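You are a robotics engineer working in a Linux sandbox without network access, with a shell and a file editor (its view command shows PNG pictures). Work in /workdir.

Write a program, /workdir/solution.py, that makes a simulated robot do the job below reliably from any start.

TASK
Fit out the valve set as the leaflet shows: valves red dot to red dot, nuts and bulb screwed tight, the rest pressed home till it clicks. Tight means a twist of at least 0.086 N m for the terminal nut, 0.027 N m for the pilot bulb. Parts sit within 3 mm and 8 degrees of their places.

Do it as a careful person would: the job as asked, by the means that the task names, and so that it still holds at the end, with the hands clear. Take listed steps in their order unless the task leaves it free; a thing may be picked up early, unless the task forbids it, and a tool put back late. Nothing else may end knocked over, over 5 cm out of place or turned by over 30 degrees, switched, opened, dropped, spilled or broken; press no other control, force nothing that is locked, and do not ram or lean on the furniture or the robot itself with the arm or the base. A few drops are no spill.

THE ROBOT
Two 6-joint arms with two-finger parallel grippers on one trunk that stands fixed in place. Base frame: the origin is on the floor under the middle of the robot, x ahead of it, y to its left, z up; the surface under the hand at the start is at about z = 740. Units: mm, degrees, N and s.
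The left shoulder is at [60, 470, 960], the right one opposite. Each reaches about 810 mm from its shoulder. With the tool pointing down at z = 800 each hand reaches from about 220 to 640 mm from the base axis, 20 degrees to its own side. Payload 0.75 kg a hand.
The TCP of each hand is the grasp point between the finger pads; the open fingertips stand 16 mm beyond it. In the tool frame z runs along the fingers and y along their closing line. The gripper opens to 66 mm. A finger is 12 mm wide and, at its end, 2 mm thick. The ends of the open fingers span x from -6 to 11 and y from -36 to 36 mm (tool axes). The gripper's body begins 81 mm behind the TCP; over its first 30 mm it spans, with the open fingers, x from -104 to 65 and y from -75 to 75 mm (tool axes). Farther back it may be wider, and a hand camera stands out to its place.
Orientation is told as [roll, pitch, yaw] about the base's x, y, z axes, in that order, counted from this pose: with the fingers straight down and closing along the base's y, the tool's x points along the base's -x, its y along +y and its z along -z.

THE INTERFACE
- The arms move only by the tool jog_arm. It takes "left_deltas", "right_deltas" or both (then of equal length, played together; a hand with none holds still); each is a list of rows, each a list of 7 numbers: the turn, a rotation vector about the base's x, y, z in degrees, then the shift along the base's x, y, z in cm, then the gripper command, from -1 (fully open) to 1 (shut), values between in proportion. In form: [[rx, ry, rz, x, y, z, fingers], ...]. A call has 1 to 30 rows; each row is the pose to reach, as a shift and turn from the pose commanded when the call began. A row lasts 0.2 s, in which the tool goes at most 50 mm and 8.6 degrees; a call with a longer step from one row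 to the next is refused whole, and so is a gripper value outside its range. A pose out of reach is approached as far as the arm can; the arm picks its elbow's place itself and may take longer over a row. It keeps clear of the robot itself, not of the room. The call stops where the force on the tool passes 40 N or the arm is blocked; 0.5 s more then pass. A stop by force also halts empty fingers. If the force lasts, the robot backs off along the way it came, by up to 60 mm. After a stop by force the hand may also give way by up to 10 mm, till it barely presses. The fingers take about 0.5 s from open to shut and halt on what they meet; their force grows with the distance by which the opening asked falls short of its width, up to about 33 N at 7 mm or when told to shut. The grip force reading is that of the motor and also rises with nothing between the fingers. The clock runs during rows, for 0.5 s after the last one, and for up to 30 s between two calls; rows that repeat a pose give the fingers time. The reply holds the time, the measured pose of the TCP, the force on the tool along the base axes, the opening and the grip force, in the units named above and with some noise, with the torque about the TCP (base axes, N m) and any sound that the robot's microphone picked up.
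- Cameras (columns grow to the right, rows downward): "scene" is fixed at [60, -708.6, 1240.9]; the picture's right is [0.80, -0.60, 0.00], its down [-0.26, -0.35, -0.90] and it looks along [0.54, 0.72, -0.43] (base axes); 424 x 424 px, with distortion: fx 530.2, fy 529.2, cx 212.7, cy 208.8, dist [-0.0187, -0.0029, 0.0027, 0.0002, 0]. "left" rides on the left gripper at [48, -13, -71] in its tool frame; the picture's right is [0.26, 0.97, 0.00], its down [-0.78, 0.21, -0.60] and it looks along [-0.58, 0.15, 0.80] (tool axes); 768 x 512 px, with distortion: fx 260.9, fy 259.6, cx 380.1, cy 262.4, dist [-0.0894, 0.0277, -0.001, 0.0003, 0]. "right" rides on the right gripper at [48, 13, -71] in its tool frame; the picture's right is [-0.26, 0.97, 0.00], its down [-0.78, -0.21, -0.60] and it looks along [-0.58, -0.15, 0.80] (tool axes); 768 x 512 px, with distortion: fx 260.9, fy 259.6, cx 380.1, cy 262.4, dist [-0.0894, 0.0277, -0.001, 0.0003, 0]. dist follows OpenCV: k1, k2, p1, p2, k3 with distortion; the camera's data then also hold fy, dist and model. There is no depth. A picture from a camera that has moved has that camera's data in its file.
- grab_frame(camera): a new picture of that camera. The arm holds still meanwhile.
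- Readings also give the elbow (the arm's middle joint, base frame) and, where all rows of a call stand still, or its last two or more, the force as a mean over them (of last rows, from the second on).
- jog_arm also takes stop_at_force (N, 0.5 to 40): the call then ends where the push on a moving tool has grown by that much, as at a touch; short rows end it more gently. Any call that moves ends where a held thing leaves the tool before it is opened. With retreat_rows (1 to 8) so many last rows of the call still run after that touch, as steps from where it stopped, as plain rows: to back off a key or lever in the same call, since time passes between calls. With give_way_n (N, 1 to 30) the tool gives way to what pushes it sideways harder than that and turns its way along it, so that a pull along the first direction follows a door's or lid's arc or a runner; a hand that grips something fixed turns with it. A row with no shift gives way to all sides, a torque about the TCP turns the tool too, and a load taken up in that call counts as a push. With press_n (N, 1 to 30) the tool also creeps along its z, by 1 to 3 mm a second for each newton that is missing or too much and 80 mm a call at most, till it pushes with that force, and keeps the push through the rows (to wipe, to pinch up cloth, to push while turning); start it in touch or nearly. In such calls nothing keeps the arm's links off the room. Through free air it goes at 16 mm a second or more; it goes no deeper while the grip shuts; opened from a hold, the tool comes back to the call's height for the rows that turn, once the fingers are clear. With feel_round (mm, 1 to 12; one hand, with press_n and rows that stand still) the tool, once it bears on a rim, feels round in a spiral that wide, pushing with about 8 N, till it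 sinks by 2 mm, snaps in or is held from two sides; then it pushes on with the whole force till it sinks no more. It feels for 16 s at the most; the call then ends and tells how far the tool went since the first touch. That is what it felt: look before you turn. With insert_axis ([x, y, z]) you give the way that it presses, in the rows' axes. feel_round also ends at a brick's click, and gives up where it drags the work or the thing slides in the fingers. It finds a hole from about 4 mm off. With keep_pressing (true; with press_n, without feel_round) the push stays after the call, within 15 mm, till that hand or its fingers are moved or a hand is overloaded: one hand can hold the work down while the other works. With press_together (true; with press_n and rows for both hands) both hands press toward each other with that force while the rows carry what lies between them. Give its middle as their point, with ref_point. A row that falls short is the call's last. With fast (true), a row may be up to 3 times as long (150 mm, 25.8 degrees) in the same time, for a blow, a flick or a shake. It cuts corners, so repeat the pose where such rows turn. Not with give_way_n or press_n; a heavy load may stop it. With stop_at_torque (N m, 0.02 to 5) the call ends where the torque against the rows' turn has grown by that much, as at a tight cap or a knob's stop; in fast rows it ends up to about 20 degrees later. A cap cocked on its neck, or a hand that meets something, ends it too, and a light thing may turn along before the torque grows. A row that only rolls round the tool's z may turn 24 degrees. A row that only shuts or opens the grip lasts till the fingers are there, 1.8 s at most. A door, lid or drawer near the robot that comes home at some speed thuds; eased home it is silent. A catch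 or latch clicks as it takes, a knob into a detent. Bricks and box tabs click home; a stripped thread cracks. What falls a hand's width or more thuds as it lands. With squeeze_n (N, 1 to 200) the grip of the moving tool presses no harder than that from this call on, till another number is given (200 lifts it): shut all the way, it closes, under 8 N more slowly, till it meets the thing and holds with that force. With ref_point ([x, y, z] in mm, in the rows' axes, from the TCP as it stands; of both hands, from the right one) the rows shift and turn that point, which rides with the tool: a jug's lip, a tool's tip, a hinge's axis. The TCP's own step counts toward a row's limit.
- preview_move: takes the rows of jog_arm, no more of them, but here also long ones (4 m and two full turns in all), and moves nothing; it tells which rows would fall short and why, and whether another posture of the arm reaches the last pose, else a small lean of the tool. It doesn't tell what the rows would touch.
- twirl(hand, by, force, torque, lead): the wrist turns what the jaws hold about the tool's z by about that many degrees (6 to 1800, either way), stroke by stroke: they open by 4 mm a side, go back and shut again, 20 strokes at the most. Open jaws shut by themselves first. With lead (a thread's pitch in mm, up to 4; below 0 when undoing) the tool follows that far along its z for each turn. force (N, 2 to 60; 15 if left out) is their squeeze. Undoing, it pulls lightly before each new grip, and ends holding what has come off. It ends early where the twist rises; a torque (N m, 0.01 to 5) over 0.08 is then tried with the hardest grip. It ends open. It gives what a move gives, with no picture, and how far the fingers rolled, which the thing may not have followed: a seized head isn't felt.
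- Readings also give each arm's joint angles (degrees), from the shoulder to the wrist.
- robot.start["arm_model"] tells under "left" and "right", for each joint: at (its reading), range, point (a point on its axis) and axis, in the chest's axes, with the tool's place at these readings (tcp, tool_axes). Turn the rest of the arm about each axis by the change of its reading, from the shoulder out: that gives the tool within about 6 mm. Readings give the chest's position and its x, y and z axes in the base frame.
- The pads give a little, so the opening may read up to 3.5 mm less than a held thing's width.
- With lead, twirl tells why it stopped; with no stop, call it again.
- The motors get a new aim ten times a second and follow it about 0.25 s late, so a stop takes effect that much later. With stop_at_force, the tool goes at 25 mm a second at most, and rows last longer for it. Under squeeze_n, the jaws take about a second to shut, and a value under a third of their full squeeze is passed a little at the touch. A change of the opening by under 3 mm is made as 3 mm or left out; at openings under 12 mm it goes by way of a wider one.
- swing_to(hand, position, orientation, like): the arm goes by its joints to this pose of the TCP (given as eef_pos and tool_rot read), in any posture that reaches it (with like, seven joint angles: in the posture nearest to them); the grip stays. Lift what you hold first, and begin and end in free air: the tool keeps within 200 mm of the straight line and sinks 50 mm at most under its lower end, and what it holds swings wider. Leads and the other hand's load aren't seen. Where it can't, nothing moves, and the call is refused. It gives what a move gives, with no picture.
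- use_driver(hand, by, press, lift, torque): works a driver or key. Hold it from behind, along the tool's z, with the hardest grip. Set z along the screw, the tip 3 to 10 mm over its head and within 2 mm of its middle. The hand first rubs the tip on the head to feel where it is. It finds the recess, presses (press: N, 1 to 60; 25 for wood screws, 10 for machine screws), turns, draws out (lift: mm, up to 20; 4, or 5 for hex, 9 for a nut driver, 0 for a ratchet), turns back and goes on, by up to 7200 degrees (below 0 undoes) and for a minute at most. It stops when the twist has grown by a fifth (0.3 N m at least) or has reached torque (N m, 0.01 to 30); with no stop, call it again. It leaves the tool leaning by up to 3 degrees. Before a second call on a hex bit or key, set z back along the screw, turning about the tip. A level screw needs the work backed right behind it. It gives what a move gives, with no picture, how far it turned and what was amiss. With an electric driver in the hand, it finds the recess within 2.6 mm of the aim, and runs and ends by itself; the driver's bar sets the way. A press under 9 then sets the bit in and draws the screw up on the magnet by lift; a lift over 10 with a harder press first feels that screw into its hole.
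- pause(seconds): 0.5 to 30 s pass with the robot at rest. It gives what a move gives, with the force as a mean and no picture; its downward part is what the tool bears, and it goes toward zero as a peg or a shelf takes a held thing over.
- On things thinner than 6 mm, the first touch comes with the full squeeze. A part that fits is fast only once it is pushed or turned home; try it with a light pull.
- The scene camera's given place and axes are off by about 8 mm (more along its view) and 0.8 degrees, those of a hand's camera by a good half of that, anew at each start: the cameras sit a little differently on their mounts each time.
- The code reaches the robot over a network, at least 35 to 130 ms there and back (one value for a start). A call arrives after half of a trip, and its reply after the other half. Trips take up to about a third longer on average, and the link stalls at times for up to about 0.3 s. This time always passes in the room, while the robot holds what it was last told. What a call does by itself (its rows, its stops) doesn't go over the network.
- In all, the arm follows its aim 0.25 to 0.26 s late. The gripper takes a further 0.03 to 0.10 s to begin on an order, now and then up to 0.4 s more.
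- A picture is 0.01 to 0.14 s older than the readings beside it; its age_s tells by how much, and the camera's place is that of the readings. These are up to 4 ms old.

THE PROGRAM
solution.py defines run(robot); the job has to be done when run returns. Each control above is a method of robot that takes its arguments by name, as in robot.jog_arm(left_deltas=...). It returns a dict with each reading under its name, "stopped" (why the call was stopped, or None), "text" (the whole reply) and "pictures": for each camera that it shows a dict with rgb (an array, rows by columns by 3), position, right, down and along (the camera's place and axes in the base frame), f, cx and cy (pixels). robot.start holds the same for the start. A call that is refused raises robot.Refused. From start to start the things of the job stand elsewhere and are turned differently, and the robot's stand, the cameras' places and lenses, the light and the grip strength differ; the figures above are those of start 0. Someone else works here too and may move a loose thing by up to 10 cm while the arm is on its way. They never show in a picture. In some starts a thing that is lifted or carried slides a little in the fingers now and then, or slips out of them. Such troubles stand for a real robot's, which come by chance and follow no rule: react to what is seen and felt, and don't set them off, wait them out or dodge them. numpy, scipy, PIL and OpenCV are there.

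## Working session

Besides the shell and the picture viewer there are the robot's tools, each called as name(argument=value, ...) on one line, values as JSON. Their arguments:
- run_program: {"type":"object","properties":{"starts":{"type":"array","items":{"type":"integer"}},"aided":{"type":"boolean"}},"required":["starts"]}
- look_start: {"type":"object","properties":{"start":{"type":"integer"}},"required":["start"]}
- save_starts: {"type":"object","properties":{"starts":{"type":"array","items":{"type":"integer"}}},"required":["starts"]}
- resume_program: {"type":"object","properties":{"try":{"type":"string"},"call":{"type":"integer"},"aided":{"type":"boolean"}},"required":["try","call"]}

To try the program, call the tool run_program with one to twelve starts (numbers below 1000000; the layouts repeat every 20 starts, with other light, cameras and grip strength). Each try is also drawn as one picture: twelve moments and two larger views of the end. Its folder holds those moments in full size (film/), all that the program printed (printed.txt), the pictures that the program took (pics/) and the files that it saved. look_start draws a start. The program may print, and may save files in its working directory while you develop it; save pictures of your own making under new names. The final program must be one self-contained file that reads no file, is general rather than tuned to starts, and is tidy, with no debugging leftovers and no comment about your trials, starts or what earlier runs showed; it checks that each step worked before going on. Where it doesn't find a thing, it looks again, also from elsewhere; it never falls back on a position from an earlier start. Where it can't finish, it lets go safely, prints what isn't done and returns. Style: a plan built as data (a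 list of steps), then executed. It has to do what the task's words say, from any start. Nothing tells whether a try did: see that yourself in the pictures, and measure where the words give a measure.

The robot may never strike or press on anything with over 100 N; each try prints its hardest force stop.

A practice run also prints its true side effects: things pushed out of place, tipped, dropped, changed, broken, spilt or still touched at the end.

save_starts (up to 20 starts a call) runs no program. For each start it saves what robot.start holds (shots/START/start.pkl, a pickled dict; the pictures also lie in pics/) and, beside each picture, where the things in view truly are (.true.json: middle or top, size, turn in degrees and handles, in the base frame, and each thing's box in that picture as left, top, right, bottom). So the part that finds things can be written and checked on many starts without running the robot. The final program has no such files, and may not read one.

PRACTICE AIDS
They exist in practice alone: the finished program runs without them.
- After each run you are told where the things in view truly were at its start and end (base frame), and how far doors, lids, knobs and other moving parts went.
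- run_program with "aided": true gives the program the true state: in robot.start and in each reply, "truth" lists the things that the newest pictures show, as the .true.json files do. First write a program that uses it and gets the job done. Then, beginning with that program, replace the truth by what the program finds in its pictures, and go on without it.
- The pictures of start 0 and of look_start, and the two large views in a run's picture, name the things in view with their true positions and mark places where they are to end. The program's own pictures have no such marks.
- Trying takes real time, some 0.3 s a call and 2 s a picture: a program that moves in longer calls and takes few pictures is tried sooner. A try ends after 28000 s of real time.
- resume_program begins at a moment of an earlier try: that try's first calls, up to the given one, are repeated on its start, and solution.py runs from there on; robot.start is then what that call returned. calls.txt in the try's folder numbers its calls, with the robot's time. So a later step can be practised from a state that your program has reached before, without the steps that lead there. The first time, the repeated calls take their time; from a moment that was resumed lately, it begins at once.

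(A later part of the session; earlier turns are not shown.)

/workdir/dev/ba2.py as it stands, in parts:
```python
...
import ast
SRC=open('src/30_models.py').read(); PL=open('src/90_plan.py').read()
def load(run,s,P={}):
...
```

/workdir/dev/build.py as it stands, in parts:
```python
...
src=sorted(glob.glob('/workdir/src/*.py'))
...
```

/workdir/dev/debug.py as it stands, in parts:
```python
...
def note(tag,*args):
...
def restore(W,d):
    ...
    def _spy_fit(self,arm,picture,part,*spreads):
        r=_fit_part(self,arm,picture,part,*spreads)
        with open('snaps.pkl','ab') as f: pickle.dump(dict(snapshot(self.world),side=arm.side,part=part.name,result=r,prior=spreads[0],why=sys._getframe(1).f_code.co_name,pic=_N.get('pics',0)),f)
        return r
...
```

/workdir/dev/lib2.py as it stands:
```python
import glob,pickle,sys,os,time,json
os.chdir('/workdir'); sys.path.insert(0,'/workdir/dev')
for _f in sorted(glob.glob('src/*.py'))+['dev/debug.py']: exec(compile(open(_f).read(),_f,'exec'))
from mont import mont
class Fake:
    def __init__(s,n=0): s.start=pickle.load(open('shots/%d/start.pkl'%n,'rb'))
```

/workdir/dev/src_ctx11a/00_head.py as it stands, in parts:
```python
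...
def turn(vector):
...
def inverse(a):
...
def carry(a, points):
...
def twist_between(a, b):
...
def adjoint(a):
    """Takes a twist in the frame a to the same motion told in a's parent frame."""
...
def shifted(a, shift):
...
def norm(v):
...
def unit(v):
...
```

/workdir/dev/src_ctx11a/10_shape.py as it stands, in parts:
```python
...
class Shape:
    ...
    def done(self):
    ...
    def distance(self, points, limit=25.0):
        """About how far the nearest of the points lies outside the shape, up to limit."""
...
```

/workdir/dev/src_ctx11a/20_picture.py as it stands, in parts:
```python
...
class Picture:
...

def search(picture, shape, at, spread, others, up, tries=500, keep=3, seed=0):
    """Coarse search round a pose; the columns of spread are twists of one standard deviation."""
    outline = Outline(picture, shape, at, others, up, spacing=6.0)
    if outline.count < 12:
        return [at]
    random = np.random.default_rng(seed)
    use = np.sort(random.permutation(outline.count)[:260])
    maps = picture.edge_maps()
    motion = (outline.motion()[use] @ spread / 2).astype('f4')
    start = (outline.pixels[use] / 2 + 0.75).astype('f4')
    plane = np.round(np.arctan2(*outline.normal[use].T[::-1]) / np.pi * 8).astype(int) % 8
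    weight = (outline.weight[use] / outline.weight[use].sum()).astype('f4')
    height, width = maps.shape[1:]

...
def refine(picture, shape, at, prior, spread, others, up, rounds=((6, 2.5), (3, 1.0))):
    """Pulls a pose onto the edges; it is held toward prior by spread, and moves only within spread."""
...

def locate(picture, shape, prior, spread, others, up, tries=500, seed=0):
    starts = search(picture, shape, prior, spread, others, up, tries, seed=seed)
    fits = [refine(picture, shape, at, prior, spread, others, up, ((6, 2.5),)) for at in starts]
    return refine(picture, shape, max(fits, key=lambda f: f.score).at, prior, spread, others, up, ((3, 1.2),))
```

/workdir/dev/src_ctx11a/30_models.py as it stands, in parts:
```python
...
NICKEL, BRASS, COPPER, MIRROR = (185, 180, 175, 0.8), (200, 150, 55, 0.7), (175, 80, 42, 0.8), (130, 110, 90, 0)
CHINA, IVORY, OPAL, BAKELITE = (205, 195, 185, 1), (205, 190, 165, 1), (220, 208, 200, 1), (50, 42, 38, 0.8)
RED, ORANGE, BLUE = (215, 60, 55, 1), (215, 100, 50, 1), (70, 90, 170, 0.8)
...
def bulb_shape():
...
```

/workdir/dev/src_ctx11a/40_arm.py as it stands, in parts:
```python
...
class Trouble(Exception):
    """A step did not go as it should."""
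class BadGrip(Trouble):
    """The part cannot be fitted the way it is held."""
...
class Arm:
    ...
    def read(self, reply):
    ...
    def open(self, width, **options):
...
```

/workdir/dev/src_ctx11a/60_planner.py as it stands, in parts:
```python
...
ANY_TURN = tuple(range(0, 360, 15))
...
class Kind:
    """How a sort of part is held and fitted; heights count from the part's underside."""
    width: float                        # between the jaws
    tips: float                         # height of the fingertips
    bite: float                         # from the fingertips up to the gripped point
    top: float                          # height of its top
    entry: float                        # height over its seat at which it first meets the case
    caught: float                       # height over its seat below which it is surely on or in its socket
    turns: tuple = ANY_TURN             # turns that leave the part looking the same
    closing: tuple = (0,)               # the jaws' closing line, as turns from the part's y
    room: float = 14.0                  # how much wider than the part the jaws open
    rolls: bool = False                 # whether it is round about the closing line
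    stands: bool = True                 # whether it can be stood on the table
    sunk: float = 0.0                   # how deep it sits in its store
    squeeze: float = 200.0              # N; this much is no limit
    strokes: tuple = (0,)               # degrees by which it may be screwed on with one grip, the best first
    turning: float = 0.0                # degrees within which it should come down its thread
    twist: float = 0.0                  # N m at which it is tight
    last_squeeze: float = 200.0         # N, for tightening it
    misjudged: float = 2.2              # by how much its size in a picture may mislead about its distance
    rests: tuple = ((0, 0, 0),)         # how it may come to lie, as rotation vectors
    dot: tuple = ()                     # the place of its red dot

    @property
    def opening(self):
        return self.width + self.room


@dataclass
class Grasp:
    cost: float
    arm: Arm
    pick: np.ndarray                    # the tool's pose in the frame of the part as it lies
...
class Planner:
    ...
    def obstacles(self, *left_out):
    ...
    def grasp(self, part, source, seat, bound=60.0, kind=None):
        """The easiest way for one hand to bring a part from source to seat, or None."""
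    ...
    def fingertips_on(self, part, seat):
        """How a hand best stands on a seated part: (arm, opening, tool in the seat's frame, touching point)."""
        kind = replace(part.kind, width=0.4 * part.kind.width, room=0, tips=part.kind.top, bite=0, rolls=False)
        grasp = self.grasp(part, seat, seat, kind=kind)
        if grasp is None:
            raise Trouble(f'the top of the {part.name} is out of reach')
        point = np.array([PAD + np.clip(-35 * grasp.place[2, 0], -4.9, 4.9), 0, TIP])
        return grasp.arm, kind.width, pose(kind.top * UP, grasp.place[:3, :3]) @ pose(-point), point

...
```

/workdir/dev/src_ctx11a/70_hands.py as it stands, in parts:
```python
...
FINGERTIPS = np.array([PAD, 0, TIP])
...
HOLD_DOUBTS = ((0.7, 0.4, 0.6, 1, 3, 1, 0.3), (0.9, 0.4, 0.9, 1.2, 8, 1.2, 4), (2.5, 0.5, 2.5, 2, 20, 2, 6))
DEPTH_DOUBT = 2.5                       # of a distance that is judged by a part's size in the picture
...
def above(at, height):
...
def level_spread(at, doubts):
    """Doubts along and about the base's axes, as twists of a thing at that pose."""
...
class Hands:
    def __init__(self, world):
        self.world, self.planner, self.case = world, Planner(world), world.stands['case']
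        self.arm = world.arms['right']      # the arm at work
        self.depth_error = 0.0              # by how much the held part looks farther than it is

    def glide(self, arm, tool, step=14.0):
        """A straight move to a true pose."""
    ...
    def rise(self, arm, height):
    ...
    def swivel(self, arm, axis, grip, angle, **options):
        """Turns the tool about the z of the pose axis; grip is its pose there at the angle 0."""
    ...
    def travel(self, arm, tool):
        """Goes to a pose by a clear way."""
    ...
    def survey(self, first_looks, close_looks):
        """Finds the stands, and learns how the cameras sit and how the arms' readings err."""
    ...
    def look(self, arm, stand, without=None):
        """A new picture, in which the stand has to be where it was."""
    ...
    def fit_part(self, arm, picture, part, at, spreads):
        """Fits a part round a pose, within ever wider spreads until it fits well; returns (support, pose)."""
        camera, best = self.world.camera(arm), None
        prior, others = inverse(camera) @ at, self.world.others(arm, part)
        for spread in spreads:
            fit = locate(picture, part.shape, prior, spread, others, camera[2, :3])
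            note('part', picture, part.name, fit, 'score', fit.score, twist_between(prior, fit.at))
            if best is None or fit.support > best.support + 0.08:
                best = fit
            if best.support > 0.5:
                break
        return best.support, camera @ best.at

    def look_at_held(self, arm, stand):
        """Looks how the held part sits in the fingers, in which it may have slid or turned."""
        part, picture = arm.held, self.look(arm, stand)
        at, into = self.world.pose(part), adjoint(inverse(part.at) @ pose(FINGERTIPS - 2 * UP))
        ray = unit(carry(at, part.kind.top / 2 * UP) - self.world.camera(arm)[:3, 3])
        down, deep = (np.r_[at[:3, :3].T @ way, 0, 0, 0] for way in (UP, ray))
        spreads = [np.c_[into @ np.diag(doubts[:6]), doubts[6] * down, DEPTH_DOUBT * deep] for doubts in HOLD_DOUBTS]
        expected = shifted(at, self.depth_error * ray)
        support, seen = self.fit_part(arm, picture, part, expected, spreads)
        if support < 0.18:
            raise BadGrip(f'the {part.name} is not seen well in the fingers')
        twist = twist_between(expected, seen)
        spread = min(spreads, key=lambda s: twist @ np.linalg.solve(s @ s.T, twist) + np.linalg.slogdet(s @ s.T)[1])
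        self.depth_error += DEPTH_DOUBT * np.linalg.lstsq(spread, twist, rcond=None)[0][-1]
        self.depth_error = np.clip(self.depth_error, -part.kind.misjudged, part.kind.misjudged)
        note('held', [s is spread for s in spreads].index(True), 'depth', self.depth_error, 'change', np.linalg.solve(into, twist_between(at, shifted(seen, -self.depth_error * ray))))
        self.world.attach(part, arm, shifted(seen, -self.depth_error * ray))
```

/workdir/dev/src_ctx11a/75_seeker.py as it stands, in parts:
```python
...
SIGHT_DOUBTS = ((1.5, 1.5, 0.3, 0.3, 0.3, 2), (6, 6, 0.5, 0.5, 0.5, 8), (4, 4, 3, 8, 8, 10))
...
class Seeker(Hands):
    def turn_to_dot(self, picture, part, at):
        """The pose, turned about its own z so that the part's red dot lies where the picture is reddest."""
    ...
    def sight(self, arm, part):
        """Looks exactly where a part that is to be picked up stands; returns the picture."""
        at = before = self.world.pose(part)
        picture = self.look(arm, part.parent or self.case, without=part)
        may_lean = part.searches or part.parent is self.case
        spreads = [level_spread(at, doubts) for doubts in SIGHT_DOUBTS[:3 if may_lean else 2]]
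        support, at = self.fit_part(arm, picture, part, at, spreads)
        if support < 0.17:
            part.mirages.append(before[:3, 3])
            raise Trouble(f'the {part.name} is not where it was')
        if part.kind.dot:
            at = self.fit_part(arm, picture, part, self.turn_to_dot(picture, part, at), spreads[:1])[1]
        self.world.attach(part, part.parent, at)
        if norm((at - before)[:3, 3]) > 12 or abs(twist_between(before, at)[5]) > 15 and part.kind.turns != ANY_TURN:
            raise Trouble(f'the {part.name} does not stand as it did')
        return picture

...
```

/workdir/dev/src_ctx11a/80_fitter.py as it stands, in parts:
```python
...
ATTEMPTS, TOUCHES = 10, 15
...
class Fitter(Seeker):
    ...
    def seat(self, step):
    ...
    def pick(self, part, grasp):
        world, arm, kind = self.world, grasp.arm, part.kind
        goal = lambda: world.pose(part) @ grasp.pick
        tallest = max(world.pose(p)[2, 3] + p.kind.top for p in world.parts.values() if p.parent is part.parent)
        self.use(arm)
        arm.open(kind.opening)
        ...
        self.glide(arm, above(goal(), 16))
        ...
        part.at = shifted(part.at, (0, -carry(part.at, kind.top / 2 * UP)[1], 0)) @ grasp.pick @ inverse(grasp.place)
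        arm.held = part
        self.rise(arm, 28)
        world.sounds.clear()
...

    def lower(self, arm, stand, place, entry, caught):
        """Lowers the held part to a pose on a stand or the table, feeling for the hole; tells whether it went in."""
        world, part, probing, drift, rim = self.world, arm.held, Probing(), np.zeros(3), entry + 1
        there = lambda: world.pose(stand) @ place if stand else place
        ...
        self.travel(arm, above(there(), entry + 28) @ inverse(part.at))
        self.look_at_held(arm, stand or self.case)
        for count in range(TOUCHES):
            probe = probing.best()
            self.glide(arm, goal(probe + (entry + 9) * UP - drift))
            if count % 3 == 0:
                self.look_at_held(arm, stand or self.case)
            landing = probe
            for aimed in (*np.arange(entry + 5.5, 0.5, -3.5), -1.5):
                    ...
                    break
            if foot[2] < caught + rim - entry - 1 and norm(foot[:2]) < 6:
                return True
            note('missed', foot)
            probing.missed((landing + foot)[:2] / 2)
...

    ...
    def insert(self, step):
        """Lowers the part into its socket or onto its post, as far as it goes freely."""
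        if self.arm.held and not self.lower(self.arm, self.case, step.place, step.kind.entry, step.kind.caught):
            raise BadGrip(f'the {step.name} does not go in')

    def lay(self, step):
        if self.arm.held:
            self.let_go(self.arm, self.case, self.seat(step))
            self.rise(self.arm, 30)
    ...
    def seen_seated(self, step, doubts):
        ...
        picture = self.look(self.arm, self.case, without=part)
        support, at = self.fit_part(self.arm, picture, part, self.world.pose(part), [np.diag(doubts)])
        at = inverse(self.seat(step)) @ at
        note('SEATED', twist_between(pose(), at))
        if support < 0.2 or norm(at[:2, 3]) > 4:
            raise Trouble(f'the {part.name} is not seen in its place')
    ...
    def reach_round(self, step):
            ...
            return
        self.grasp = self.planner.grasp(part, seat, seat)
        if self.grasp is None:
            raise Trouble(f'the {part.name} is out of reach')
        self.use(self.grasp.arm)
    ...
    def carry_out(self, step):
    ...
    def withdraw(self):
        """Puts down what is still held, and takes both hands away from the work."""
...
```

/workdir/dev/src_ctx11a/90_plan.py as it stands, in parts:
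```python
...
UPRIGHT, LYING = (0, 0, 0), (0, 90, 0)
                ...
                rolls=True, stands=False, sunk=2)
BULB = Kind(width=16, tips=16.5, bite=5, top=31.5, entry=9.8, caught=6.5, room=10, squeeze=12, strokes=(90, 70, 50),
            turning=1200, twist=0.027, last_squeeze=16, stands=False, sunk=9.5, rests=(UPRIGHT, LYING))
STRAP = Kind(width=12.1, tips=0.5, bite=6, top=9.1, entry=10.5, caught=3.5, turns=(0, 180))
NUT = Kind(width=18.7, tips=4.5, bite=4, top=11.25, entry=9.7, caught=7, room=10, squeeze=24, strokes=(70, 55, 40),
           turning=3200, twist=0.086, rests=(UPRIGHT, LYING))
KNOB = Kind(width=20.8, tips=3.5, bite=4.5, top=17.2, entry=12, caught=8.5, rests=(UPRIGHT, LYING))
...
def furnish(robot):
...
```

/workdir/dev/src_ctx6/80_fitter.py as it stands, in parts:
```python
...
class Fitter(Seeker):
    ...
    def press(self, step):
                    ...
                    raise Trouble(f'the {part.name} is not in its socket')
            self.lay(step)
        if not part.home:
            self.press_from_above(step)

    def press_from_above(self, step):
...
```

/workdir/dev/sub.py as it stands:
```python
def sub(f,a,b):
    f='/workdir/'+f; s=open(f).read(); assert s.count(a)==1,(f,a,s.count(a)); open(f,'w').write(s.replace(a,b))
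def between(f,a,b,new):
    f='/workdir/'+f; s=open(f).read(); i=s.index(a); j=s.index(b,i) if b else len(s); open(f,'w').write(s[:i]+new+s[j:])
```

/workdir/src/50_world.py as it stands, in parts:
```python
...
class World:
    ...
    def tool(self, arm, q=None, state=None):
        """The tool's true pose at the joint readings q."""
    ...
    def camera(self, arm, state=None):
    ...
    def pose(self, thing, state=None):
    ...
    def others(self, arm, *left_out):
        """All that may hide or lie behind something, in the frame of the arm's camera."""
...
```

View /workdir/v.png

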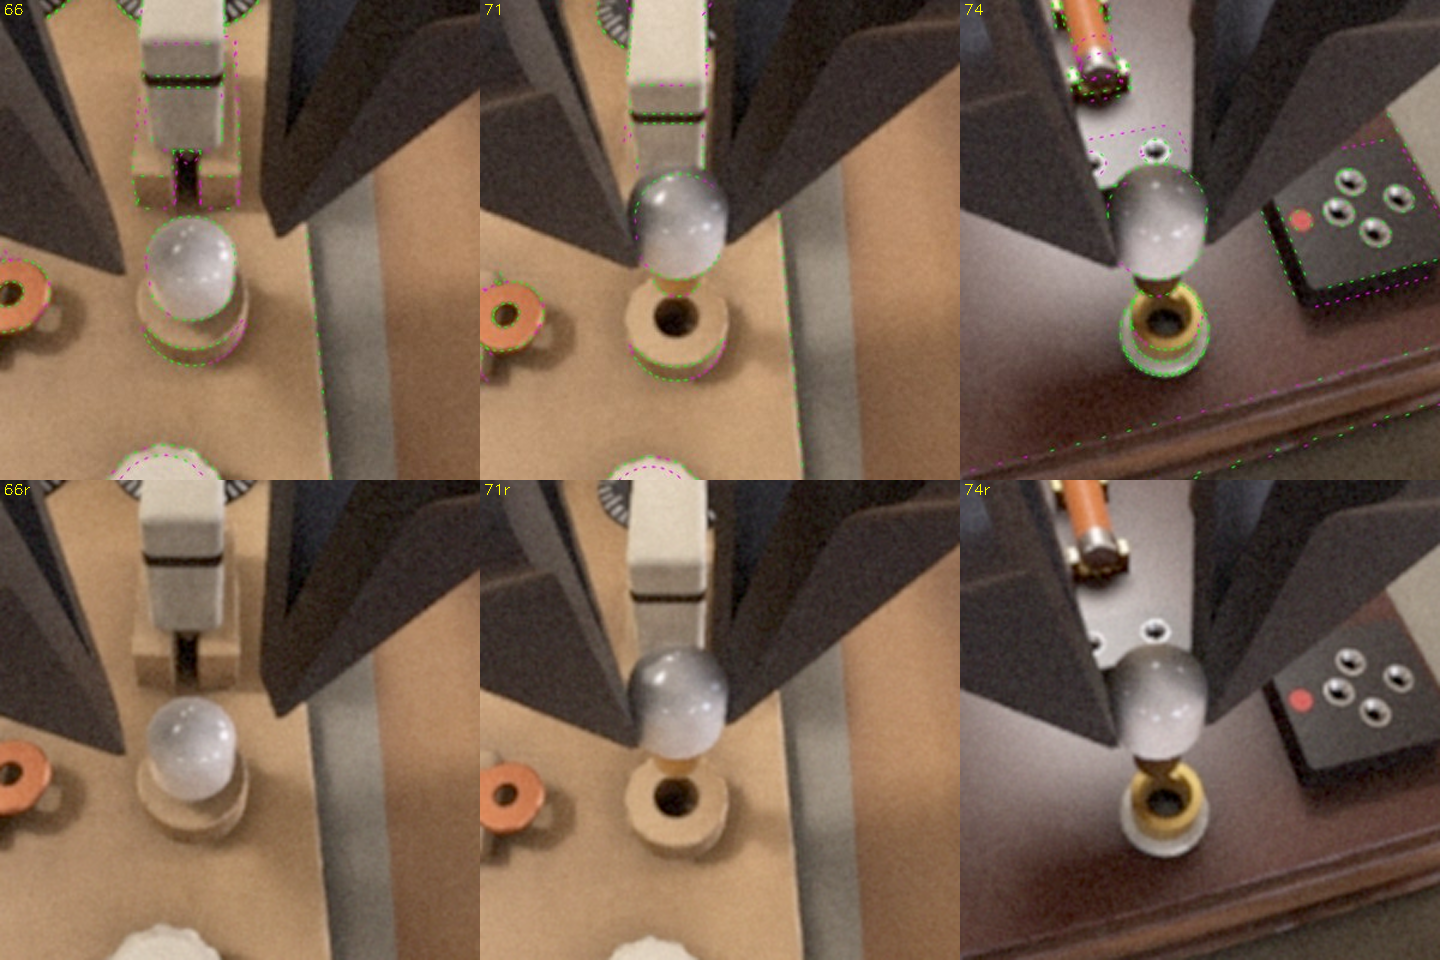

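```bash
cd /workdir; cat > dev/lib3.py <<'E'
exec(open('/workdir/dev/lib2.py').read())
def load(f):
    d=json.load(open(f[:-4]+'.json')); d['rgb']=cv2.imread(f)[...,::-1]; return Picture(d)
def snaps(run):
    with open('runs/%s/snaps.pkl'%run,'rb') as f:
        while True:
            try: yield pickle.load(f)
            except EOFError: return
def pics(run):
    return sorted((g for g in glob.glob('runs/%s/pics/*.png'%run) if not os.path.basename(g).startswith('000')),key=lambda g:int(os.path.basename(g).split('_')[0]))
_note=note; note=lambda tag,*a: _note(tag,*a) if tag=='trust' else None
_cal=World.calibrate; World.calibrate=lambda *a:True
W=furnish(Fake(0)); F=Fitter(W,PLAN)
E
cat > dev/t43.py <<'E'
exec(open('/workdir/dev/lib3.py').read())
shapes={}
for st in (1,0.5,0.2,0):
    OPAL=(220,208,200,st); shapes[st]=bulb_shape()
for run in ('030_start722','030_start707'):
    P=pics(run); first=None
    for s in snaps(run):
        if s['part']!='pilot bulb' or s['why']!='look_at_held': continue
        restore(W,s); arm=W.arms[s['side']]; part=W.parts[s['part']]; pic=load(P[s['pic']-1])
        if first is None: first=part.at
        part.at=first
        at, into = W.pose(part), adjoint(inverse(part.at) @ pose(FINGERTIPS - 2 * UP))
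        cam=W.camera(arm); ray = unit(carry(at, part.kind.top / 2 * UP) - cam[:3, 3])
        down, deep = (np.r_[at[:3, :3].T @ way, 0, 0, 0] for way in (UP, ray))
        spreads = [np.c_[into @ np.diag(doubts[:6]), doubts[6] * down, DEPTH_DOUBT * deep] for doubts in HOLD_DOUBTS]
        prior=inverse(cam)@at; others=W.others(arm,part)
        print(run,s['call'])
        for st,shape in shapes.items():
            fits=[refine(pic,shape,prior,prior,spreads[0],others,cam[2,:3])]+[locate(pic,shape,prior,sp,others,cam[2,:3]) for sp in spreads]
            print('  st',st,*['| %.2f %4.1f %s'%(f.support,f.score,twist_between(prior,f.at)[[0,1,2,4]].round(1)) for f in fits])
E
python dev/t43.py
```

```text
030_start722 71
  st 1 | 0.47  9.1 [-1.4  0.2 -0.4  3.4] | 0.51  3.5 [-5.5  1.  -9.7  2.8] | 0.53  5.9 [-5.5  1.  -9.9  2.7] | 0.54  7.7 [ -5.5   0.9 -10.    2.6]
  st 0.5 | 0.57 13.1 [-1.4  0.2 -0.6  3.2] | 0.56 13.0 [-1.4  0.2 -0.6  3.2] | 0.57  7.4 [ -5.6   1.  -10.2   2.6] | 0.58 13.6 [-1.5  0.2 -0.4  3.6]
  st 0.2 | 0.61 14.6 [-1.4  0.2 -0.7  3.2] | 0.60 14.4 [-1.5  0.2 -0.7  3.3] | 0.58  7.4 [ -5.7   1.  -10.3   2.7] | 0.63 15.2 [-1.5  0.2 -0.5  3.7]
  st 0 | 0.63 15.3 [-1.5  0.2 -0.7  3.2] | 0.62 15.2 [-1.5  0.2 -0.6  3.3] | 0.60 14.5 [-1.4  0.2 -0.4  3.6] | 0.65 15.9 [-1.5  0.2 -0.6  3.6]
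030_start722 74
  st 1 | 0.65 16.4 [-1.2  0.1 -0.1  3.4] | 0.65 16.5 [-1.2  0.1 -0.1  3.4] | 0.61 15.5 [-1.2  0.1 -0.1  3.4] | 0.65 16.7 [-1.2  0.1 -0.   3.4]
  st 0.5 | 0.77 21.0 [-1.2  0.1 -0.1  3.4] | 0.77 20.5 [-1.2  0.1 -0.   3.4] | 0.74 19.6 [-1.2  0.  -0.   3.4] | 0.74 21.0 [-1.2  0.1 -0.1  3.4]
  st 0.2 | 0.80 22.4 [-1.2  0.1 -0.1  3.4] | 0.80 21.7 [-1.2  0.1 -0.   3.4] | 0.78 21.1 [-1.2  0.1 -0.   3.4] | 0.78 22.3 [-1.2  0.1 -0.1  3.4]
  st 0 | 0.82 22.9 [-1.2  0.1 -0.1  3.4] | 0.81 22.1 [-1.2  0.1 -0.   3.4] | 0.79 21.5 [-1.2  0.1 -0.   3.4] | 0.79 22.7 [-1.2  0.1 -0.1  3.4]
030_start722 76
  st 1 | 0.72 19.4 [-0.2  0.3  0.4  1. ] | 0.66 16.8 [ 3.  -0.3 -0.6 -9.5] | 0.67 19.6 [ 3.1 -0.3 -0.6 -9.9] | 0.67 19.7 [  3.1  -0.5  -0.8 -10.1]
  st 0.5 | 0.75 20.6 [-0.2  0.3  0.4  1. ] | 0.70 18.7 [ 3.  -0.3 -0.5 -9.4] | 0.71 21.4 [ 3.1 -0.3 -0.6 -9.8] | 0.72 21.8 [  3.1  -0.4  -0.7 -10. ]
  st 0.2 | 0.78 21.6 [-0.2  0.3  0.5  1. ] | 0.72 19.4 [ 3.  -0.3 -0.6 -9.4] | 0.73 22.2 [ 3.1 -0.3 -0.6 -9.8] | 0.74 22.6 [  3.1  -0.4  -0.7 -10. ]
  st 0 | 0.78 22.0 [-0.2  0.3  0.4  1. ] | 0.73 19.8 [ 3.  -0.3 -0.5 -9.3] | 0.74 22.4 [ 3.1 -0.3 -0.6 -9.8] | 0.74 22.9 [ 3.1 -0.4 -0.7 -9.9]
030_start707 77
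  st 1 | 0.21 -0.1 [ 1.2 -0.7  0.3 -1.6] | 0.60  0.1 [-2.3 -0.1  0.5  3.5] | 0.64  4.0 [-2.3  0.1  0.6  3.8] | 0.59 11.1 [ 0.7 -1.4 -0.1 -5.6]
  st 0.5 | 0.26  1.4 [ 1.4 -0.8  0.6 -2. ] | 0.61  0.6 [-2.3 -0.1  0.5  3.5] | 0.65  4.5 [-2.3  0.1  0.5  3.8] | 0.59 11.3 [ 0.7 -1.4 -0.1 -5.7]
  st 0.2 | 0.29  2.5 [ 1.4 -0.8  0.7 -1.9] | 0.62  0.8 [-2.3 -0.1  0.5  3.5] | 0.65  4.6 [-2.4  0.1  0.5  3.7] | 0.59 11.4 [ 0.7 -1.4 -0.1 -5.7]
  st 0 | 0.30  3.0 [ 1.4 -0.9  0.7 -1.9] | 0.62  0.9 [-2.3 -0.1  0.4  3.4] | 0.65  4.6 [-2.4  0.1  0.5  3.8] | 0.60 11.4 [ 0.7 -1.4 -0.1 -5.7]
030_start707 80
  st 1 | 0.29  0.6 [-4.   1.  -1.7  5.3] | 0.71  5.3 [-2.4 -0.1  0.6  4. ] | 0.73  9.6 [-2.4 -0.1  0.7  4.3] | 0.74 15.6 [-2.4  0.1  0.7  4.4]
  st 0.5 | 0.27  0.1 [-3.8  1.1 -1.3  6. ] | 0.71  5.3 [-2.4 -0.1  0.6  4. ] | 0.73  9.5 [-2.4 -0.1  0.7  4.3] | 0.74 15.6 [-2.4  0.1  0.7  4.4]
  st 0.2 | 0.20 -1.5 [-2.2  0.9 -0.1  5.5] | 0.71  5.2 [-2.4 -0.1  0.6  4. ] | 0.73  9.4 [-2.4 -0.1  0.7  4.3] | 0.74 15.7 [-2.4  0.1  0.7  4.4]
  st 0 | 0.19 -0.9 [ 1.3 -0.5  0.7 -1.5] | 0.71  5.3 [-2.4 -0.1  0.6  4. ] | 0.73  9.4 [-2.4 -0.1  0.7  4.3] | 0.74 15.7 [-2.4  0.1  0.7  4.4]
030_start707 82
  st 1 | 0.33  4.3 [ 3.1 -1.6  1.  -5.1] | 0.55  3.9 [ 0.4 -1.7 -0.2 -5.2] | 0.65  8.3 [  3.   -1.1  -0.2 -13.8] | 0.67 14.6 [  3.   -1.1  -0.2 -13.8]
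  st 0.5 | 0.35  4.7 [ 3.2 -1.7  1.1 -5.8] | 0.55  4.1 [ 0.4 -1.7 -0.2 -5.1] | 0.66  8.6 [  3.   -1.1  -0.2 -13.8] | 0.67 14.8 [  3.   -1.1  -0.2 -13.8]
  st 0.2 | 0.37  5.7 [ 3.3 -1.7  1.2 -6. ] | 0.55  4.1 [ 0.4 -1.7 -0.3 -5.3] | 0.67  9.1 [  3.   -1.1  -0.2 -13.7] | 0.68 15.4 [  3.   -1.1  -0.2 -13.7]
  st 0 | 0.38  6.1 [ 3.3 -1.7  1.3 -5.9] | 0.55  4.2 [ 0.4 -1.7 -0.3 -5.3] | 0.68  9.6 [  3.   -1.1  -0.2 -13.8] | 0.69 15.5 [  3.   -1.1  -0.1 -13.6]
```

```bash
cd /workdir; ls runs/*/log.txt | awk -F/ '{print $2}' | tr '\n' ' '; cat > dev/feet.py <<'E'
import re,sys,glob,numpy as np,collections
out=collections.defaultdict(list)
for pat in sys.argv[1:]:
  for f in sorted(glob.glob('/workdir/runs/%s/log.txt'%pat)):
    name=None; last=None
    for l in open(f):
        m=re.search(r'===== (.*)',l)
        if m or 'via table' in l:
            if last is not None and name: out[name].append(last)
            last=None
            if m: name=m[1].strip()
        m=re.search(r'FOOT -1.50 \[(.*?)\]',l)
        if m: last=float(m[1].split()[2])
        elif 'FOOT' in l:
            m=re.search(r'FOOT \S+ \[(.*?)\]',l); last=float(m[1].split()[2])
    if last is not None and name: out[name].append(last)
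for k,v in out.items(): print(k,np.sort(v).round(1))
E
python dev/feet.py '023_*' '024_*' '019_*' '018_*' '030_*'
```

```text
008_start0 008_start14 008_start2 009_start14 010_start14 011_start14 012_start14 013_start14 013_start17 014_start22 014_start23 014_start28 014_start34 014_start37 015_start22 015_start28 015_start37 016_start200 016_start201 016_start203 016_start217 017_start304 017_start305 017_start306 017_start307 017_start308 017_start309 017_start310 017_start311 017_start312 017_start313 017_start315 017_start316 018_start304 018_start305 018_start307 018_start308 018_start310 018_start312 018_start313 018_start316 019_start304 019_start308 019_start311 019_start316 020_start304 020_start308 020_start318 020_start319 021_start304 021_start311 021_start318 021_start319 022_start304 022_start311 022_start318 022_start319 023_start400 023_start401 023_start402 023_start403 023_start406 023_start408 023_start409 023_start411 023_start414 023_start417 023_start418 023_start419 025_start507 025_start512 025_start513 026_start504 026_start507 026_start509 026_start512 026_start513 027_start504 027_start505 027_start507 027_start509 027_start510 027_start512 027_start513 027_start515 030_start707 030_start722 resistor [4.6 4.8 5.1 5.1 5.2 5.2 5.2 5.2 5.3 5.5 5.5 5.6 5.6 7.4]
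pilot bulb [2.  2.9 3.  3.1 3.3 3.3 3.4 3.4 3.4 3.6 3.7 3.7 3.8 4. ]
copper strap [-0.3 -0.2 -0.2  0.   0.1  0.2  0.3  0.4  0.4  0.6  0.7  0.8]
left nut [4.5 4.5 4.5 4.7 4.7 4.8 4.9 5.  5.1 5.2 5.2 5.3]
right nut [4.8 4.9 5.  5.  5.1 5.2 5.3 5.3 5.3 5.4 5.6 5.6]
left knob [0.3 0.8 0.8 0.9 0.9 1.1 1.1 1.1 1.2 1.3 1.8 1.8]
right knob [0.3 0.6 0.8 0.8 0.9 0.9 1.  1.  1.1 1.2 1.2 1.4]
left wheel [1.1 1.3 1.4 1.5 1.6 1.6 1.7 1.8 1.8 1.8 1.8 1.8 1.8 1.9 2.  2.2 2.3 2.7
 3.7 7.6]
right wheel [1.2 1.4 1.4 1.4 1.4 1.6 1.7 1.7 1.7 1.7 1.8 1.8 1.8 1.8 1.9 2.  2.2 2.3
 2.4 3. ]
condenser [-2.5  0.6  0.8  0.9  0.9  0.9  1.2  1.3  1.4  1.4  1.4  1.5]
green coil [0.8 1.  1.1 1.1 1.2 1.3 1.3 1.4 1.4 1.5 1.5 1.6 1.6 1.7 1.7 1.9 2.  2.3
 2.3 2.6]
yellow coil [1.  1.  1.2 1.2 1.3 1.5 1.6 1.6 1.6 1.6 1.6 1.6 1.6 2.1 2.1 2.4 2.4 2.5
 2.5 4.3]
red coil [1.3 1.3 1.4 1.4 1.4 1.5 1.5 1.6 1.6 1.6 1.6 1.8 1.8 1.9 1.9 2.  2.4 2.6
 2.8 5.9]
third valve [6.8 7.3 7.3 7.4 7.5 7.5 7.5 7.6 7.6 7.6 7.7 7.8 7.9 7.9 8.  8.  8.1 8.1
 8.1 8.1]
second valve [7.  7.2 7.2 7.3 7.3 7.4 7.7 7.8 7.8 7.9 7.9 8.  8.1 8.1 8.2 8.2 8.4 8.6
 8.6 9. ]
blue valve [6.3 6.5 6.9 7.  7.2 7.4 7.5 7.5 7.6 7.7 7.7 7.7 7.7 7.8 7.9 8.2 8.2 8.2
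 8.2 8.2]
first valve [5.  5.8 6.2 6.4 6.4 6.8 6.8 7.  7.1 7.3 7.3 7.3 7.3 7.4 7.5 7.7 7.7 7.8
 7.8 7.8]
```

```bash
cd /workdir; for r in 014_start23 015_start37 017_start313 018_start312; do echo "== $r"; grep -v -E "^cpu" runs/$r/printed.txt | grep -B1 -A3 "left the fingers" | cut -c1-150; grep -n -i -E "left the tool|leaves|slip|TROUBLE.*left the fingers" runs/$r/log.txt | cut -c1-260 | head -4; done; for r in 024_start504 024_start509; do cat runs/$r/printed.txt; done
```

```text
== 014_start23
  File "solution.py", line 770, in take
    raise Trouble(f'the {self.held.name} has left the fingers')
<run_path>.Trouble: the red coil has left the fingers
1513:857 jog_a l4 t1340.9 [586.6, 274.4, 848.5] F [-0.9, 0.5, -0.3] T [-0.01, -0.09, -0.01] w 0.0 24.0  stopped in row 4 (left hand): the held thing left the tool; the commanded pose is now the measured one ['stopped in row 4 (left hand): the held thing left t
== 015_start37
  File "solution.py", line 770, in take
    raise Trouble(f'the {self.held.name} has left the fingers')
<run_path>.Trouble: the right nut has left the fingers
507:186 jog_a r4 t313.4 [508.5, -126.1, 845.5] F [-5.8, -4.5, -1.0] T [0.07, -0.04, -0.01] w 0.0 7.9  stopped in row 4 (right hand): the held thing left the tool; the commanded pose is now the measured one ['stopped in row 4 (right hand): the held thing left t
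== 017_start313
   at call 914
red coil: the red coil has left the fingers
   at call 941
second valve: the second valve does not click home
   at call 1059
1928:941 jog_a l4 t1349.9 [497.9, 285.8, 848.4] F [0.7, 0.5, -3.6] T [-0.06, -0.08, 0.03] w 0.0 25.1  stopped in row 4 (left hand): the held thing left the tool; the commanded pose is now the measured one ['stopped in row 4 (left hand): the held thing left the
1929:  [941] TROUBLE the red coil has left the fingers
== 018_start312
green coil: the green coil has left the fingers
   at call 114
green coil: the green coil does not stand as it did
   at call 122
243:114 jog_a l4 t127.9 [408.6, 273.2, 854.8] F [-0.9, 0.0, 0.4] T [-0.01, -0.01, 0.02] w 0.0 25.2  stopped in row 4 (left hand): the held thing left the tool; the commanded pose is now the measured one ['stopped in row 4 (left hand): the held thing left the t
244:  [114] TROUBLE the green coil has left the fingers
copper strap: the left knob is not where it was
green coil: the green coil has left the fingers
All parts are fitted.
green coil: the green coil has left the fingers
All parts are fitted.
```

```bash
cd /workdir; cat dev/x_drop.py; for r in 021_start304 021_start311 021_start318 021_start319 022_start304 022_start311 022_start318 022_start319; do echo "== $r"; grep -v -E "^cpu|at call|on purpose|^moved" runs/$r/printed.txt | uniq -c | sed 's/  */ /g' | cut -c1-100; done
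```

```text
def run(robot):
    F=Fitter(furnish(robot),PLAN); F.survey(FIRST_LOOKS,CLOSE_LOOKS); W=F.world
    rng=np.random.default_rng(int(abs(robot.start['left_eef_pos'][0])*10))
    dropped={'right nut','right knob','left wheel'}; rise=F.rise
    def bad_rise(arm,height):
        if height==28 and arm.held and arm.held.name not in dropped:
            dropped.add(arm.held.name); rise(arm,20); p=arm.held
            arm.held=None; arm.open(p.kind.width+4); rise(arm,8); arm.open(0); note('DROPPED',p,arm.width)
            raise Trouble('dropped on purpose')
        rise(arm,height)
    F.rise=bad_rise
    for st in PLAN:
        if st.name not in ('resistor','pilot bulb','left knob','right nut','right knob','left wheel'): continue
        if 'screw' in st.actions: st=replace(st,actions=('fetch','insert','lay'))
        note('=====',st.name,F)
        try:
            if st.name in ('right nut','right knob','left wheel'):
                p=W.parts[st.name]; keep=p.parent,p.at; src=W.pose(p); ob=F.planner.obstacles(p)
                ring=np.array([(38*np.cos(a),38*np.sin(a),4) for a in np.arange(12)*np.pi/6]+[(0,0,4)])
                for _ in range(500):
                    to=src[:3,3]+rz(rng.uniform(0,360))[:,0]*rng.uniform(30,100); to[2]=TABLE
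                    if ob.distance(to+ring)>1 and abs(to[1])<420 and to[0]<680: break
                else: to=None
                g=to is not None and F.planner.grasp(p,src,pose(to))
                if g:
                    F.pick(p,g); F.set_down(g.arm,None,pose(to)); print('   moved',st.name,'to',W.pose(p)[:3,3].round(),'by %.0f'%norm(to-src[:3,3])); p.parent,p.at=keep; p.lost=False
            F.carry_out(st)
        except Trouble as t:
            print('FAILED',st.name,t); F.get_clear()
            if F.arm.held: break
    F.withdraw()
== 021_start304
 1 pilot bulb: the pilot bulb does not go in
 5 pilot bulb: the pilot bulb was not found
 1 FAILED pilot bulb the pilot bulb was not found
== 021_start311
 1 pilot bulb: the pilot bulb does not stand as it did
== 021_start318
 1 left knob: the fingers did not close on the left knob
== 021_start319
 6 resistor: the resistor is out of reach
 1 FAILED resistor the resistor is out of reach
== 022_start304
 1 moved right nut to [ 401. -324. 740.] by 92
 1 right nut: the right nut is not where it was
 1 moved right knob to [ 549. -404. 740.] by 74
 1 right knob: the right knob is not where it was
 1 moved left wheel to [ 600. -175. 740.] by 98
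 1 left wheel: the left wheel is not where it was
== 022_start311
 1 moved right nut to [ 259. -324. 740.] by 96
 1 right nut: the right nut is not where it was
 1 moved right knob to [ 371. -415. 740.] by 100
 1 right knob: the right knob is not where it was
 1 moved left wheel to [ 613. -226. 740.] by 72
 1 left wheel: the left wheel is not where it was
== 022_start318
 1 FAILED right nut the left nut is not where it was
 1 moved right knob to [ 480. -401. 740.] by 92
 1 right knob: the right knob is not where it was
 1 moved left wheel to [ 648. -159. 740.] by 77
 1 left wheel: the left wheel is not where it was
== 022_start319
 1 moved right nut to [ 331. -351. 740.] by 83
 1 right nut: the right nut is not where it was
 1 moved right knob to [ 473. -380. 740.] by 76
 1 right knob: the right knob is not where it was
 1 moved left wheel to [ 660. -231. 740.] by 79
 1 left wheel: the left wheel is not where it was
```

```bash
cd /workdir; python - <<'E'
import sys; sys.path.insert(0,'/workdir/dev')
from sub import *
sub('src/20_picture.py','''    starts = search(picture, shape, prior, spread, others, up, tries, seed=seed)
''','''    starts = [prior] + search(picture, shape, prior, spread, others, up, tries)
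''')
sub('src/20_picture.py','''def locate(picture, shape, prior, spread, others, up, tries=500, seed=0):''','''def locate(picture, shape, prior, spread, others, up, tries=500):''')
sub('src/20_picture.py','''def search(picture, shape, at, spread, others, up, tries=500, keep=3, seed=0):''','''def search(picture, shape, at, spread, others, up, tries, keep=3):''')
sub('src/20_picture.py','''        return [at]
    random = np.random.default_rng(seed)''','''        return []
    random = np.random.default_rng(0)''')
sub('src/30_models.py','(220, 208, 200, 1), (50, 42, 38, 0.8)','(220, 208, 200, 0.4), (50, 42, 38, 0.8)')
sub('src/70_hands.py','''until it fits well; returns (support, pose)."""''','''until it fits well; the fit is in the base frame."""''')
sub('src/70_hands.py','''            if best is None or fit.support > best.support + 0.08:
                best = fit
            if best.support > 0.5:
                break
        return best.support, camera @ best.at
''','''            if best is None or fit.support > best.support + 0.08 and fit.score > best.score + 1:
                best = fit
            if best.support > 0.5:
                break
        return replace(best, at=camera @ best.at)
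''')
sub('src/70_hands.py','''        part, picture = arm.held, self.look(arm, stand)
        at, into = self.world.pose(part), adjoint(inverse(part.at) @ pose(FINGERTIPS - 2 * UP))
        ray = unit(carry(at, part.kind.top / 2 * UP) - self.world.camera(arm)[:3, 3])
        down, deep = (np.r_[at[:3, :3].T @ way, 0, 0, 0] for way in (UP, ray))
        spreads = [np.c_[into @ np.diag(doubts[:6]), doubts[6] * down, DEPTH_DOUBT * deep] for doubts in HOLD_DOUBTS]
        expected = shifted(at, self.depth_error * ray)
        support, seen = self.fit_part(arm, picture, part, expected, spreads)
        if support < 0.18:
            raise BadGrip(f'the {part.name} is not seen well in the fingers')
        twist = twist_between(expected, seen)
''','''        part, picture = arm.held, self.look(arm, stand)
        at, into = self.world.pose(part), adjoint(inverse(part.at) @ pose(FINGERTIPS - 2 * UP))
        ray = unit(carry(at, part.kind.top / 2 * UP) - self.world.camera(arm)[:3, 3])
        down, deep = (np.r_[at[:3, :3].T @ way, 0, 0, 0] for way in (UP, ray))
        spreads = [np.c_[into @ np.diag(doubts[:6]), doubts[6] * down, DEPTH_DOUBT * deep] for doubts in HOLD_DOUBTS]
        expected, taken = shifted(at, self.depth_error * ray), self.world.tool(arm) @ self.taken
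        fit = self.fit_part(arm, picture, part, expected, spreads)
        if norm(twist_between(at, taken) * [1, 1, 1, 0.3, 0.3, 0]) > 3:
            unmoved = self.fit_part(arm, picture, part, taken, spreads[:1])
            if unmoved.score > fit.score:
                note('unmoved')
                fit, expected, self.depth_error = unmoved, taken, 0.0
        if fit.support < 0.18:
            raise BadGrip(f'the {part.name} is not seen well in the fingers')
        seen, twist = fit.at, twist_between(expected, fit.at)
''')
sub('src/70_hands.py','''        self.depth_error = 0.0              # by how much''','''        self.taken = None                   # the held part's pose in the tool's frame as it was picked up
        self.depth_error = 0.0              # by how much''')
sub('src/75_seeker.py','''        support, at = self.fit_part(arm, picture, part, at, spreads)
        if support < 0.17:
            part.mirages.append(before[:3, 3])
            raise Trouble(f'the {part.name} is not where it was')
        if part.kind.dot:
            at = self.fit_part(arm, picture, part, self.turn_to_dot(picture, part, at), spreads[:1])[1]
''','''        fit = self.fit_part(arm, picture, part, before, spreads)
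        if fit.support < 0.17:
            part.mirages.append(before[:3, 3])
            raise Trouble(f'the {part.name} is not where it was')
        if part.kind.dot:
            fit = self.fit_part(arm, picture, part, self.turn_to_dot(picture, part, fit.at), spreads[:1])
        at = fit.at
''')
sub('src/75_seeker.py','''        at = before = self.world.pose(part)
''','''        before = self.world.pose(part)
''')
sub('src/75_seeker.py','''[level_spread(at, doubts) for doubts in SIGHT_DOUBTS[:3''','''[level_spread(before, doubts) for doubts in SIGHT_DOUBTS[:3''')
sub('src/80_fitter.py','''        support, at = self.fit_part(self.arm, picture, part, self.world.pose(part), [np.diag(doubts)])
        at = inverse(self.seat(step)) @ at
        note('SEATED', twist_between(pose(), at))
        if support < 0.2 or''','''        fit = self.fit_part(self.arm, picture, part, self.world.pose(part), [np.diag(doubts)])
        at = inverse(self.seat(step)) @ fit.at
        note('SEATED', twist_between(pose(), at))
        if fit.support < 0.2 or''')
sub('src/80_fitter.py','''        arm.held = part
        self.rise(arm, 28)''','''        arm.held, self.taken = part, part.at
        self.rise(arm, 28)''')
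sub('src/80_fitter.py','''    def lower(self, arm, stand, place, entry, caught):
        """Lowers the held part to a pose on a stand or the table, feeling for the hole; tells whether it went in."""
''','''    def lower(self, arm, stand, place, entry, caught, bears=-np.inf):
        """Lowers the held part to a pose on a stand or the table, feeling for the hole; tells whether it went in."""
''')
sub('src/80_fitter.py','''        self.look_at_held(arm, stand or self.case)
        for count in range(TOUCHES):
            probe = probing.best()
            self.glide(arm, goal(probe + (entry + 9) * UP - drift))
            if count % 3 == 0:
''','''        self.look_at_held(arm, stand or self.case)
        met_nothing = False
        for count in range(TOUCHES):
            probe = probing.best()
            self.glide(arm, goal(probe + (entry + (24 if met_nothing else 9)) * UP - drift))
            if count % 3 == 0 or met_nothing:
''')
sub('src/80_fitter.py','''            if foot[2] < caught + rim - entry - 1 and norm(foot[:2]) < 6:
                return True
''','''            met_nothing = foot[2] < bears and count < 4
            if met_nothing:
                note('met nothing')
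                continue
            if foot[2] < caught + rim - entry - 1 and norm(foot[:2]) < 6:
                return True
''')
sub('src/80_fitter.py','''        if self.arm.held and not self.lower(self.arm, self.case, step.place, step.kind.entry, step.kind.caught):
''','''        kind = step.kind
        if self.arm.held and not self.lower(self.arm, self.case, step.place, kind.entry, kind.caught, kind.bears):
''')
sub('src/80_fitter.py','''        if grasp is None:
            raise Trouble(f'the {part.name} is out of reach')
        note('grasp\'''','''        grasp = grasp or planner.grasp(part, self.world.pose(part), self.seat(step), kind=part.kind.makeshift)
        if grasp is None:
            raise Trouble(f'the {part.name} is out of reach')
        note('grasp\'''')
sub('src/80_fitter.py','''        if self.arm.held:
            self.swivel(self.arm, above(seat''','''        if self.arm.held and self.grasp.stroke:
            self.swivel(self.arm, above(seat''')
sub('src/80_fitter.py','''            return
        self.grasp = self.planner.grasp(part, seat, seat)
''','''            return
        self.lay(step)
        self.grasp = self.planner.grasp(part, seat, seat)
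''')
sub('src/60_planner.py','''    turns: tuple = ANY_TURN ''','''    bears: float = -np.inf              # height over its seat by which it has to have met its thread
    turns: tuple = ANY_TURN ''')
sub('src/60_planner.py','''        return self.width + self.room
''','''        return self.width + self.room

    @property
    def makeshift(self):
        """For a part that lies awkwardly: a shallower hold, which need not serve to screw it on."""
        return replace(self, tips=self.tips + 2, bite=self.bite - 1.5, strokes=(0,))
''')
sub('src/90_plan.py','''BULB = Kind(width=16, tips=16.5, bite=5, top=31.5, entry=9.8, caught=6.5, room=10, squeeze=12, strokes=(90, 70, 50),
            turning=1200, twist=0.027, last_squeeze=16, stands=False, sunk=9.5, rests=(UPRIGHT, LYING))''','''BULB = Kind(width=16, tips=16.5, bite=5, top=31.5, entry=9.8, caught=6.5, bears=0.5, room=10, squeeze=12,
            strokes=(90, 70, 50), turning=1200, twist=0.027, last_squeeze=16, stands=False, sunk=9.5,
            rests=(UPRIGHT, LYING))''')
sub('src/90_plan.py','''NUT = Kind(width=18.7, tips=4.5, bite=4, top=11.25, entry=9.7, caught=7, room=10, squeeze=24, strokes=(70, 55, 40),
           turning=3200,''','''NUT = Kind(width=18.7, tips=4.5, bite=4, top=11.25, entry=9.7, caught=7, bears=2, room=10, squeeze=24,
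           strokes=(70, 55, 40), turning=3200,''')
E
grep -n "fit_part\|seed" src/*.py dev/debug.py; sed -n '/def sight/,/return picture/p' src/75_seeker.py; awk 'length>120 && !/note\(/' src/*.py
```

```text
src/70_hands.py:129:    def fit_part(self, arm, picture, part, at, spreads):
src/70_hands.py:150:        fit = self.fit_part(arm, picture, part, expected, spreads)
src/70_hands.py:152:            unmoved = self.fit_part(arm, picture, part, taken, spreads[:1])
src/75_seeker.py:63:        fit = self.fit_part(arm, picture, part, before, spreads)
src/75_seeker.py:68:            fit = self.fit_part(arm, picture, part, self.turn_to_dot(picture, part, fit.at), spreads[:1])
src/80_fitter.py:224:        fit = self.fit_part(self.arm, picture, part, self.world.pose(part), [np.diag(doubts)])
dev/debug.py:63:    _fit_part=Hands.fit_part
dev/debug.py:65:        r=_fit_part(self,arm,picture,part,*spreads)
dev/debug.py:68:    Hands.fit_part=_spy_fit
    def sight(self, arm, part):
        """Looks exactly where a part that is to be picked up stands; returns the picture."""
        before = self.world.pose(part)
        picture = self.look(arm, part.parent or self.case, without=part)
        may_lean = part.searches or part.parent is self.case
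        spreads = [level_spread(before, doubts) for doubts in SIGHT_DOUBTS[:3 if may_lean else 2]]
        fit = self.fit_part(arm, picture, part, before, spreads)
        if fit.support < 0.17:
            part.mirages.append(before[:3, 3])
            raise Trouble(f'the {part.name} is not where it was')
        if part.kind.dot:
            fit = self.fit_part(arm, picture, part, self.turn_to_dot(picture, part, fit.at), spreads[:1])
        at = fit.at
        self.world.attach(part, part.parent, at)
        if norm((at - before)[:3, 3]) > 12 or abs(twist_between(before, at)[5]) > 15 and part.kind.turns != ANY_TURN:
            raise Trouble(f'the {part.name} does not stand as it did')
        return picture
    def sightings(self, part, sockets):
        """Looks where the part was, at the sockets and all around, and closer at the best matches."""
        last, middle, checked = self.world.pose(part), part.kind.top / 2 * UP, []
        likely = [last, *sockets]
        spots = [at[:3, 3] for at in likely] + [last[:3, 3] + 130 * rz(angle)[:, 0] for angle in range(0, 360, 60)]
        for spot, heading_ in zip(sorted(spots, key=lambda s: norm(s - last[:3, 3])), itertools.cycle((0, 50, -50))):
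            picture = self.look_over(part, spot + middle, 115, heading_)
            if picture is None:
                continue
            found = self.matches(picture, part, [*likely, *self.sweep_for(picture, part, spot)], sockets)
            places = ((merit, carry(at, middle)) for merit, at in found)
            fresh = ((merit, place) for merit, place in places if all(norm(place - p) > 8 for p in checked))
            for merit, place in itertools.islice(fresh, 2):
                checked.append(place)
                picture = self.look_over(part, place, 55 + middle[2])
                near = [at for _, at in found if norm(carry(at, middle) - place) < 20]
                for closer, at in self.matches(picture, part, near, sockets)[:1] if picture else ():
                    yield np.sqrt(merit * closer), at

    def seek(self, part, sockets):
        """Takes the first clear sighting of a part, or else the best one; tells whether there was any."""
        world, merit, at = self.world, 0, None
        part.searches += 1
        for sighting in self.sightings(part, sockets):
            merit, at = max((merit, at), sighting, key=lambda pair: pair[0])
            if merit > CLEAR:
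                break
        if merit:
            sunk = LEVELS[:2] - body(part, at)[:, 2].min()
            at = above(at, max([0, *sunk[sunk < 4]]))
            under = [s for s in world.stands.values() if s.shape.distance(body(part, inverse(world.pose(s)) @ at)) < 3]
            note('FOUND', part, merit, under[0] if under else None, at[:3, 3], 'tilt', angle_between(at[:3, 2], UP), 'moved', norm((at - world.pose(part))[:3, 3]))
            world.attach(part, under[0] if under else None, at)
            part.lost = False
        return not part.lost
```

```bash
cd /workdir; python - <<'E'
import sys; sys.path.insert(0,'/workdir/dev')
from sub import *
sub('src/75_seeker.py','''        before = self.world.pose(part)
        picture = self.look(arm, part.parent or self.case, without=part)
        may_lean = part.searches or part.parent is self.case
''','''        picture = self.look(arm, part.parent or self.case, without=part)
        before, may_lean = self.world.pose(part), part.searches or part.parent is self.case
''')
sub('dev/debug.py','result=r,','result=(r.support,r.at),')
E
cat > dev/x_lie.py <<'E'
def run(robot):
    F=Fitter(furnish(robot),PLAN); F.survey(FIRST_LOOKS,CLOSE_LOOKS); W=F.world
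    rng=np.random.default_rng(int(abs(robot.start['left_eef_pos'][0])*10))
    note('=====','resistor',F); F.carry_out(PLAN[0])
    st=PLAN[1]; p=W.parts[st.name]; insert=F.insert; done=[]
    def bad_insert(step):
        if not done:
            done.append(1); arm=F.arm; src=W.pose(p); ob=F.planner.obstacles(p); seat=F.seat(st)
            ring=np.array([(16*np.cos(a),16*np.sin(a),3) for a in np.arange(12)*np.pi/6]+[(0,0,3)])
            for _ in range(2000):
                to=src[:3,3]+(seat-src)[:3,3]*rng.uniform(0,1)+rng.normal(size=3)*25
                levels=[z for z in (TABLE,TABLE+8,TABLE+PANEL) if ob.distance(np.r_[to[:2],z]+ring)>1 and (z==TABLE or ob.distance(np.array([[*to[:2],z-1]]))<0)]
                if levels: break
            to[2]=max(levels[0]+22,TABLE+50)
            F.travel(arm,pose(to,turn(rz(rng.uniform(0,360))[:,0]*12))@inverse(p.at))
            arm.held=None; arm.open(p.kind.width+8); arm.open(0); print('dropped at',to.round(),'over',levels[0])
            raise Trouble('dropped on purpose')
        insert(step)
    F.insert=bad_insert
    note('=====',st.name,F)
    try: F.carry_out(st); print('bulb home',p.home)
    except Trouble as t: print('FAILED',st.name,t)
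    F.withdraw()
E
python dev/build.py x_lie.py
```

```text
2230 lines
```

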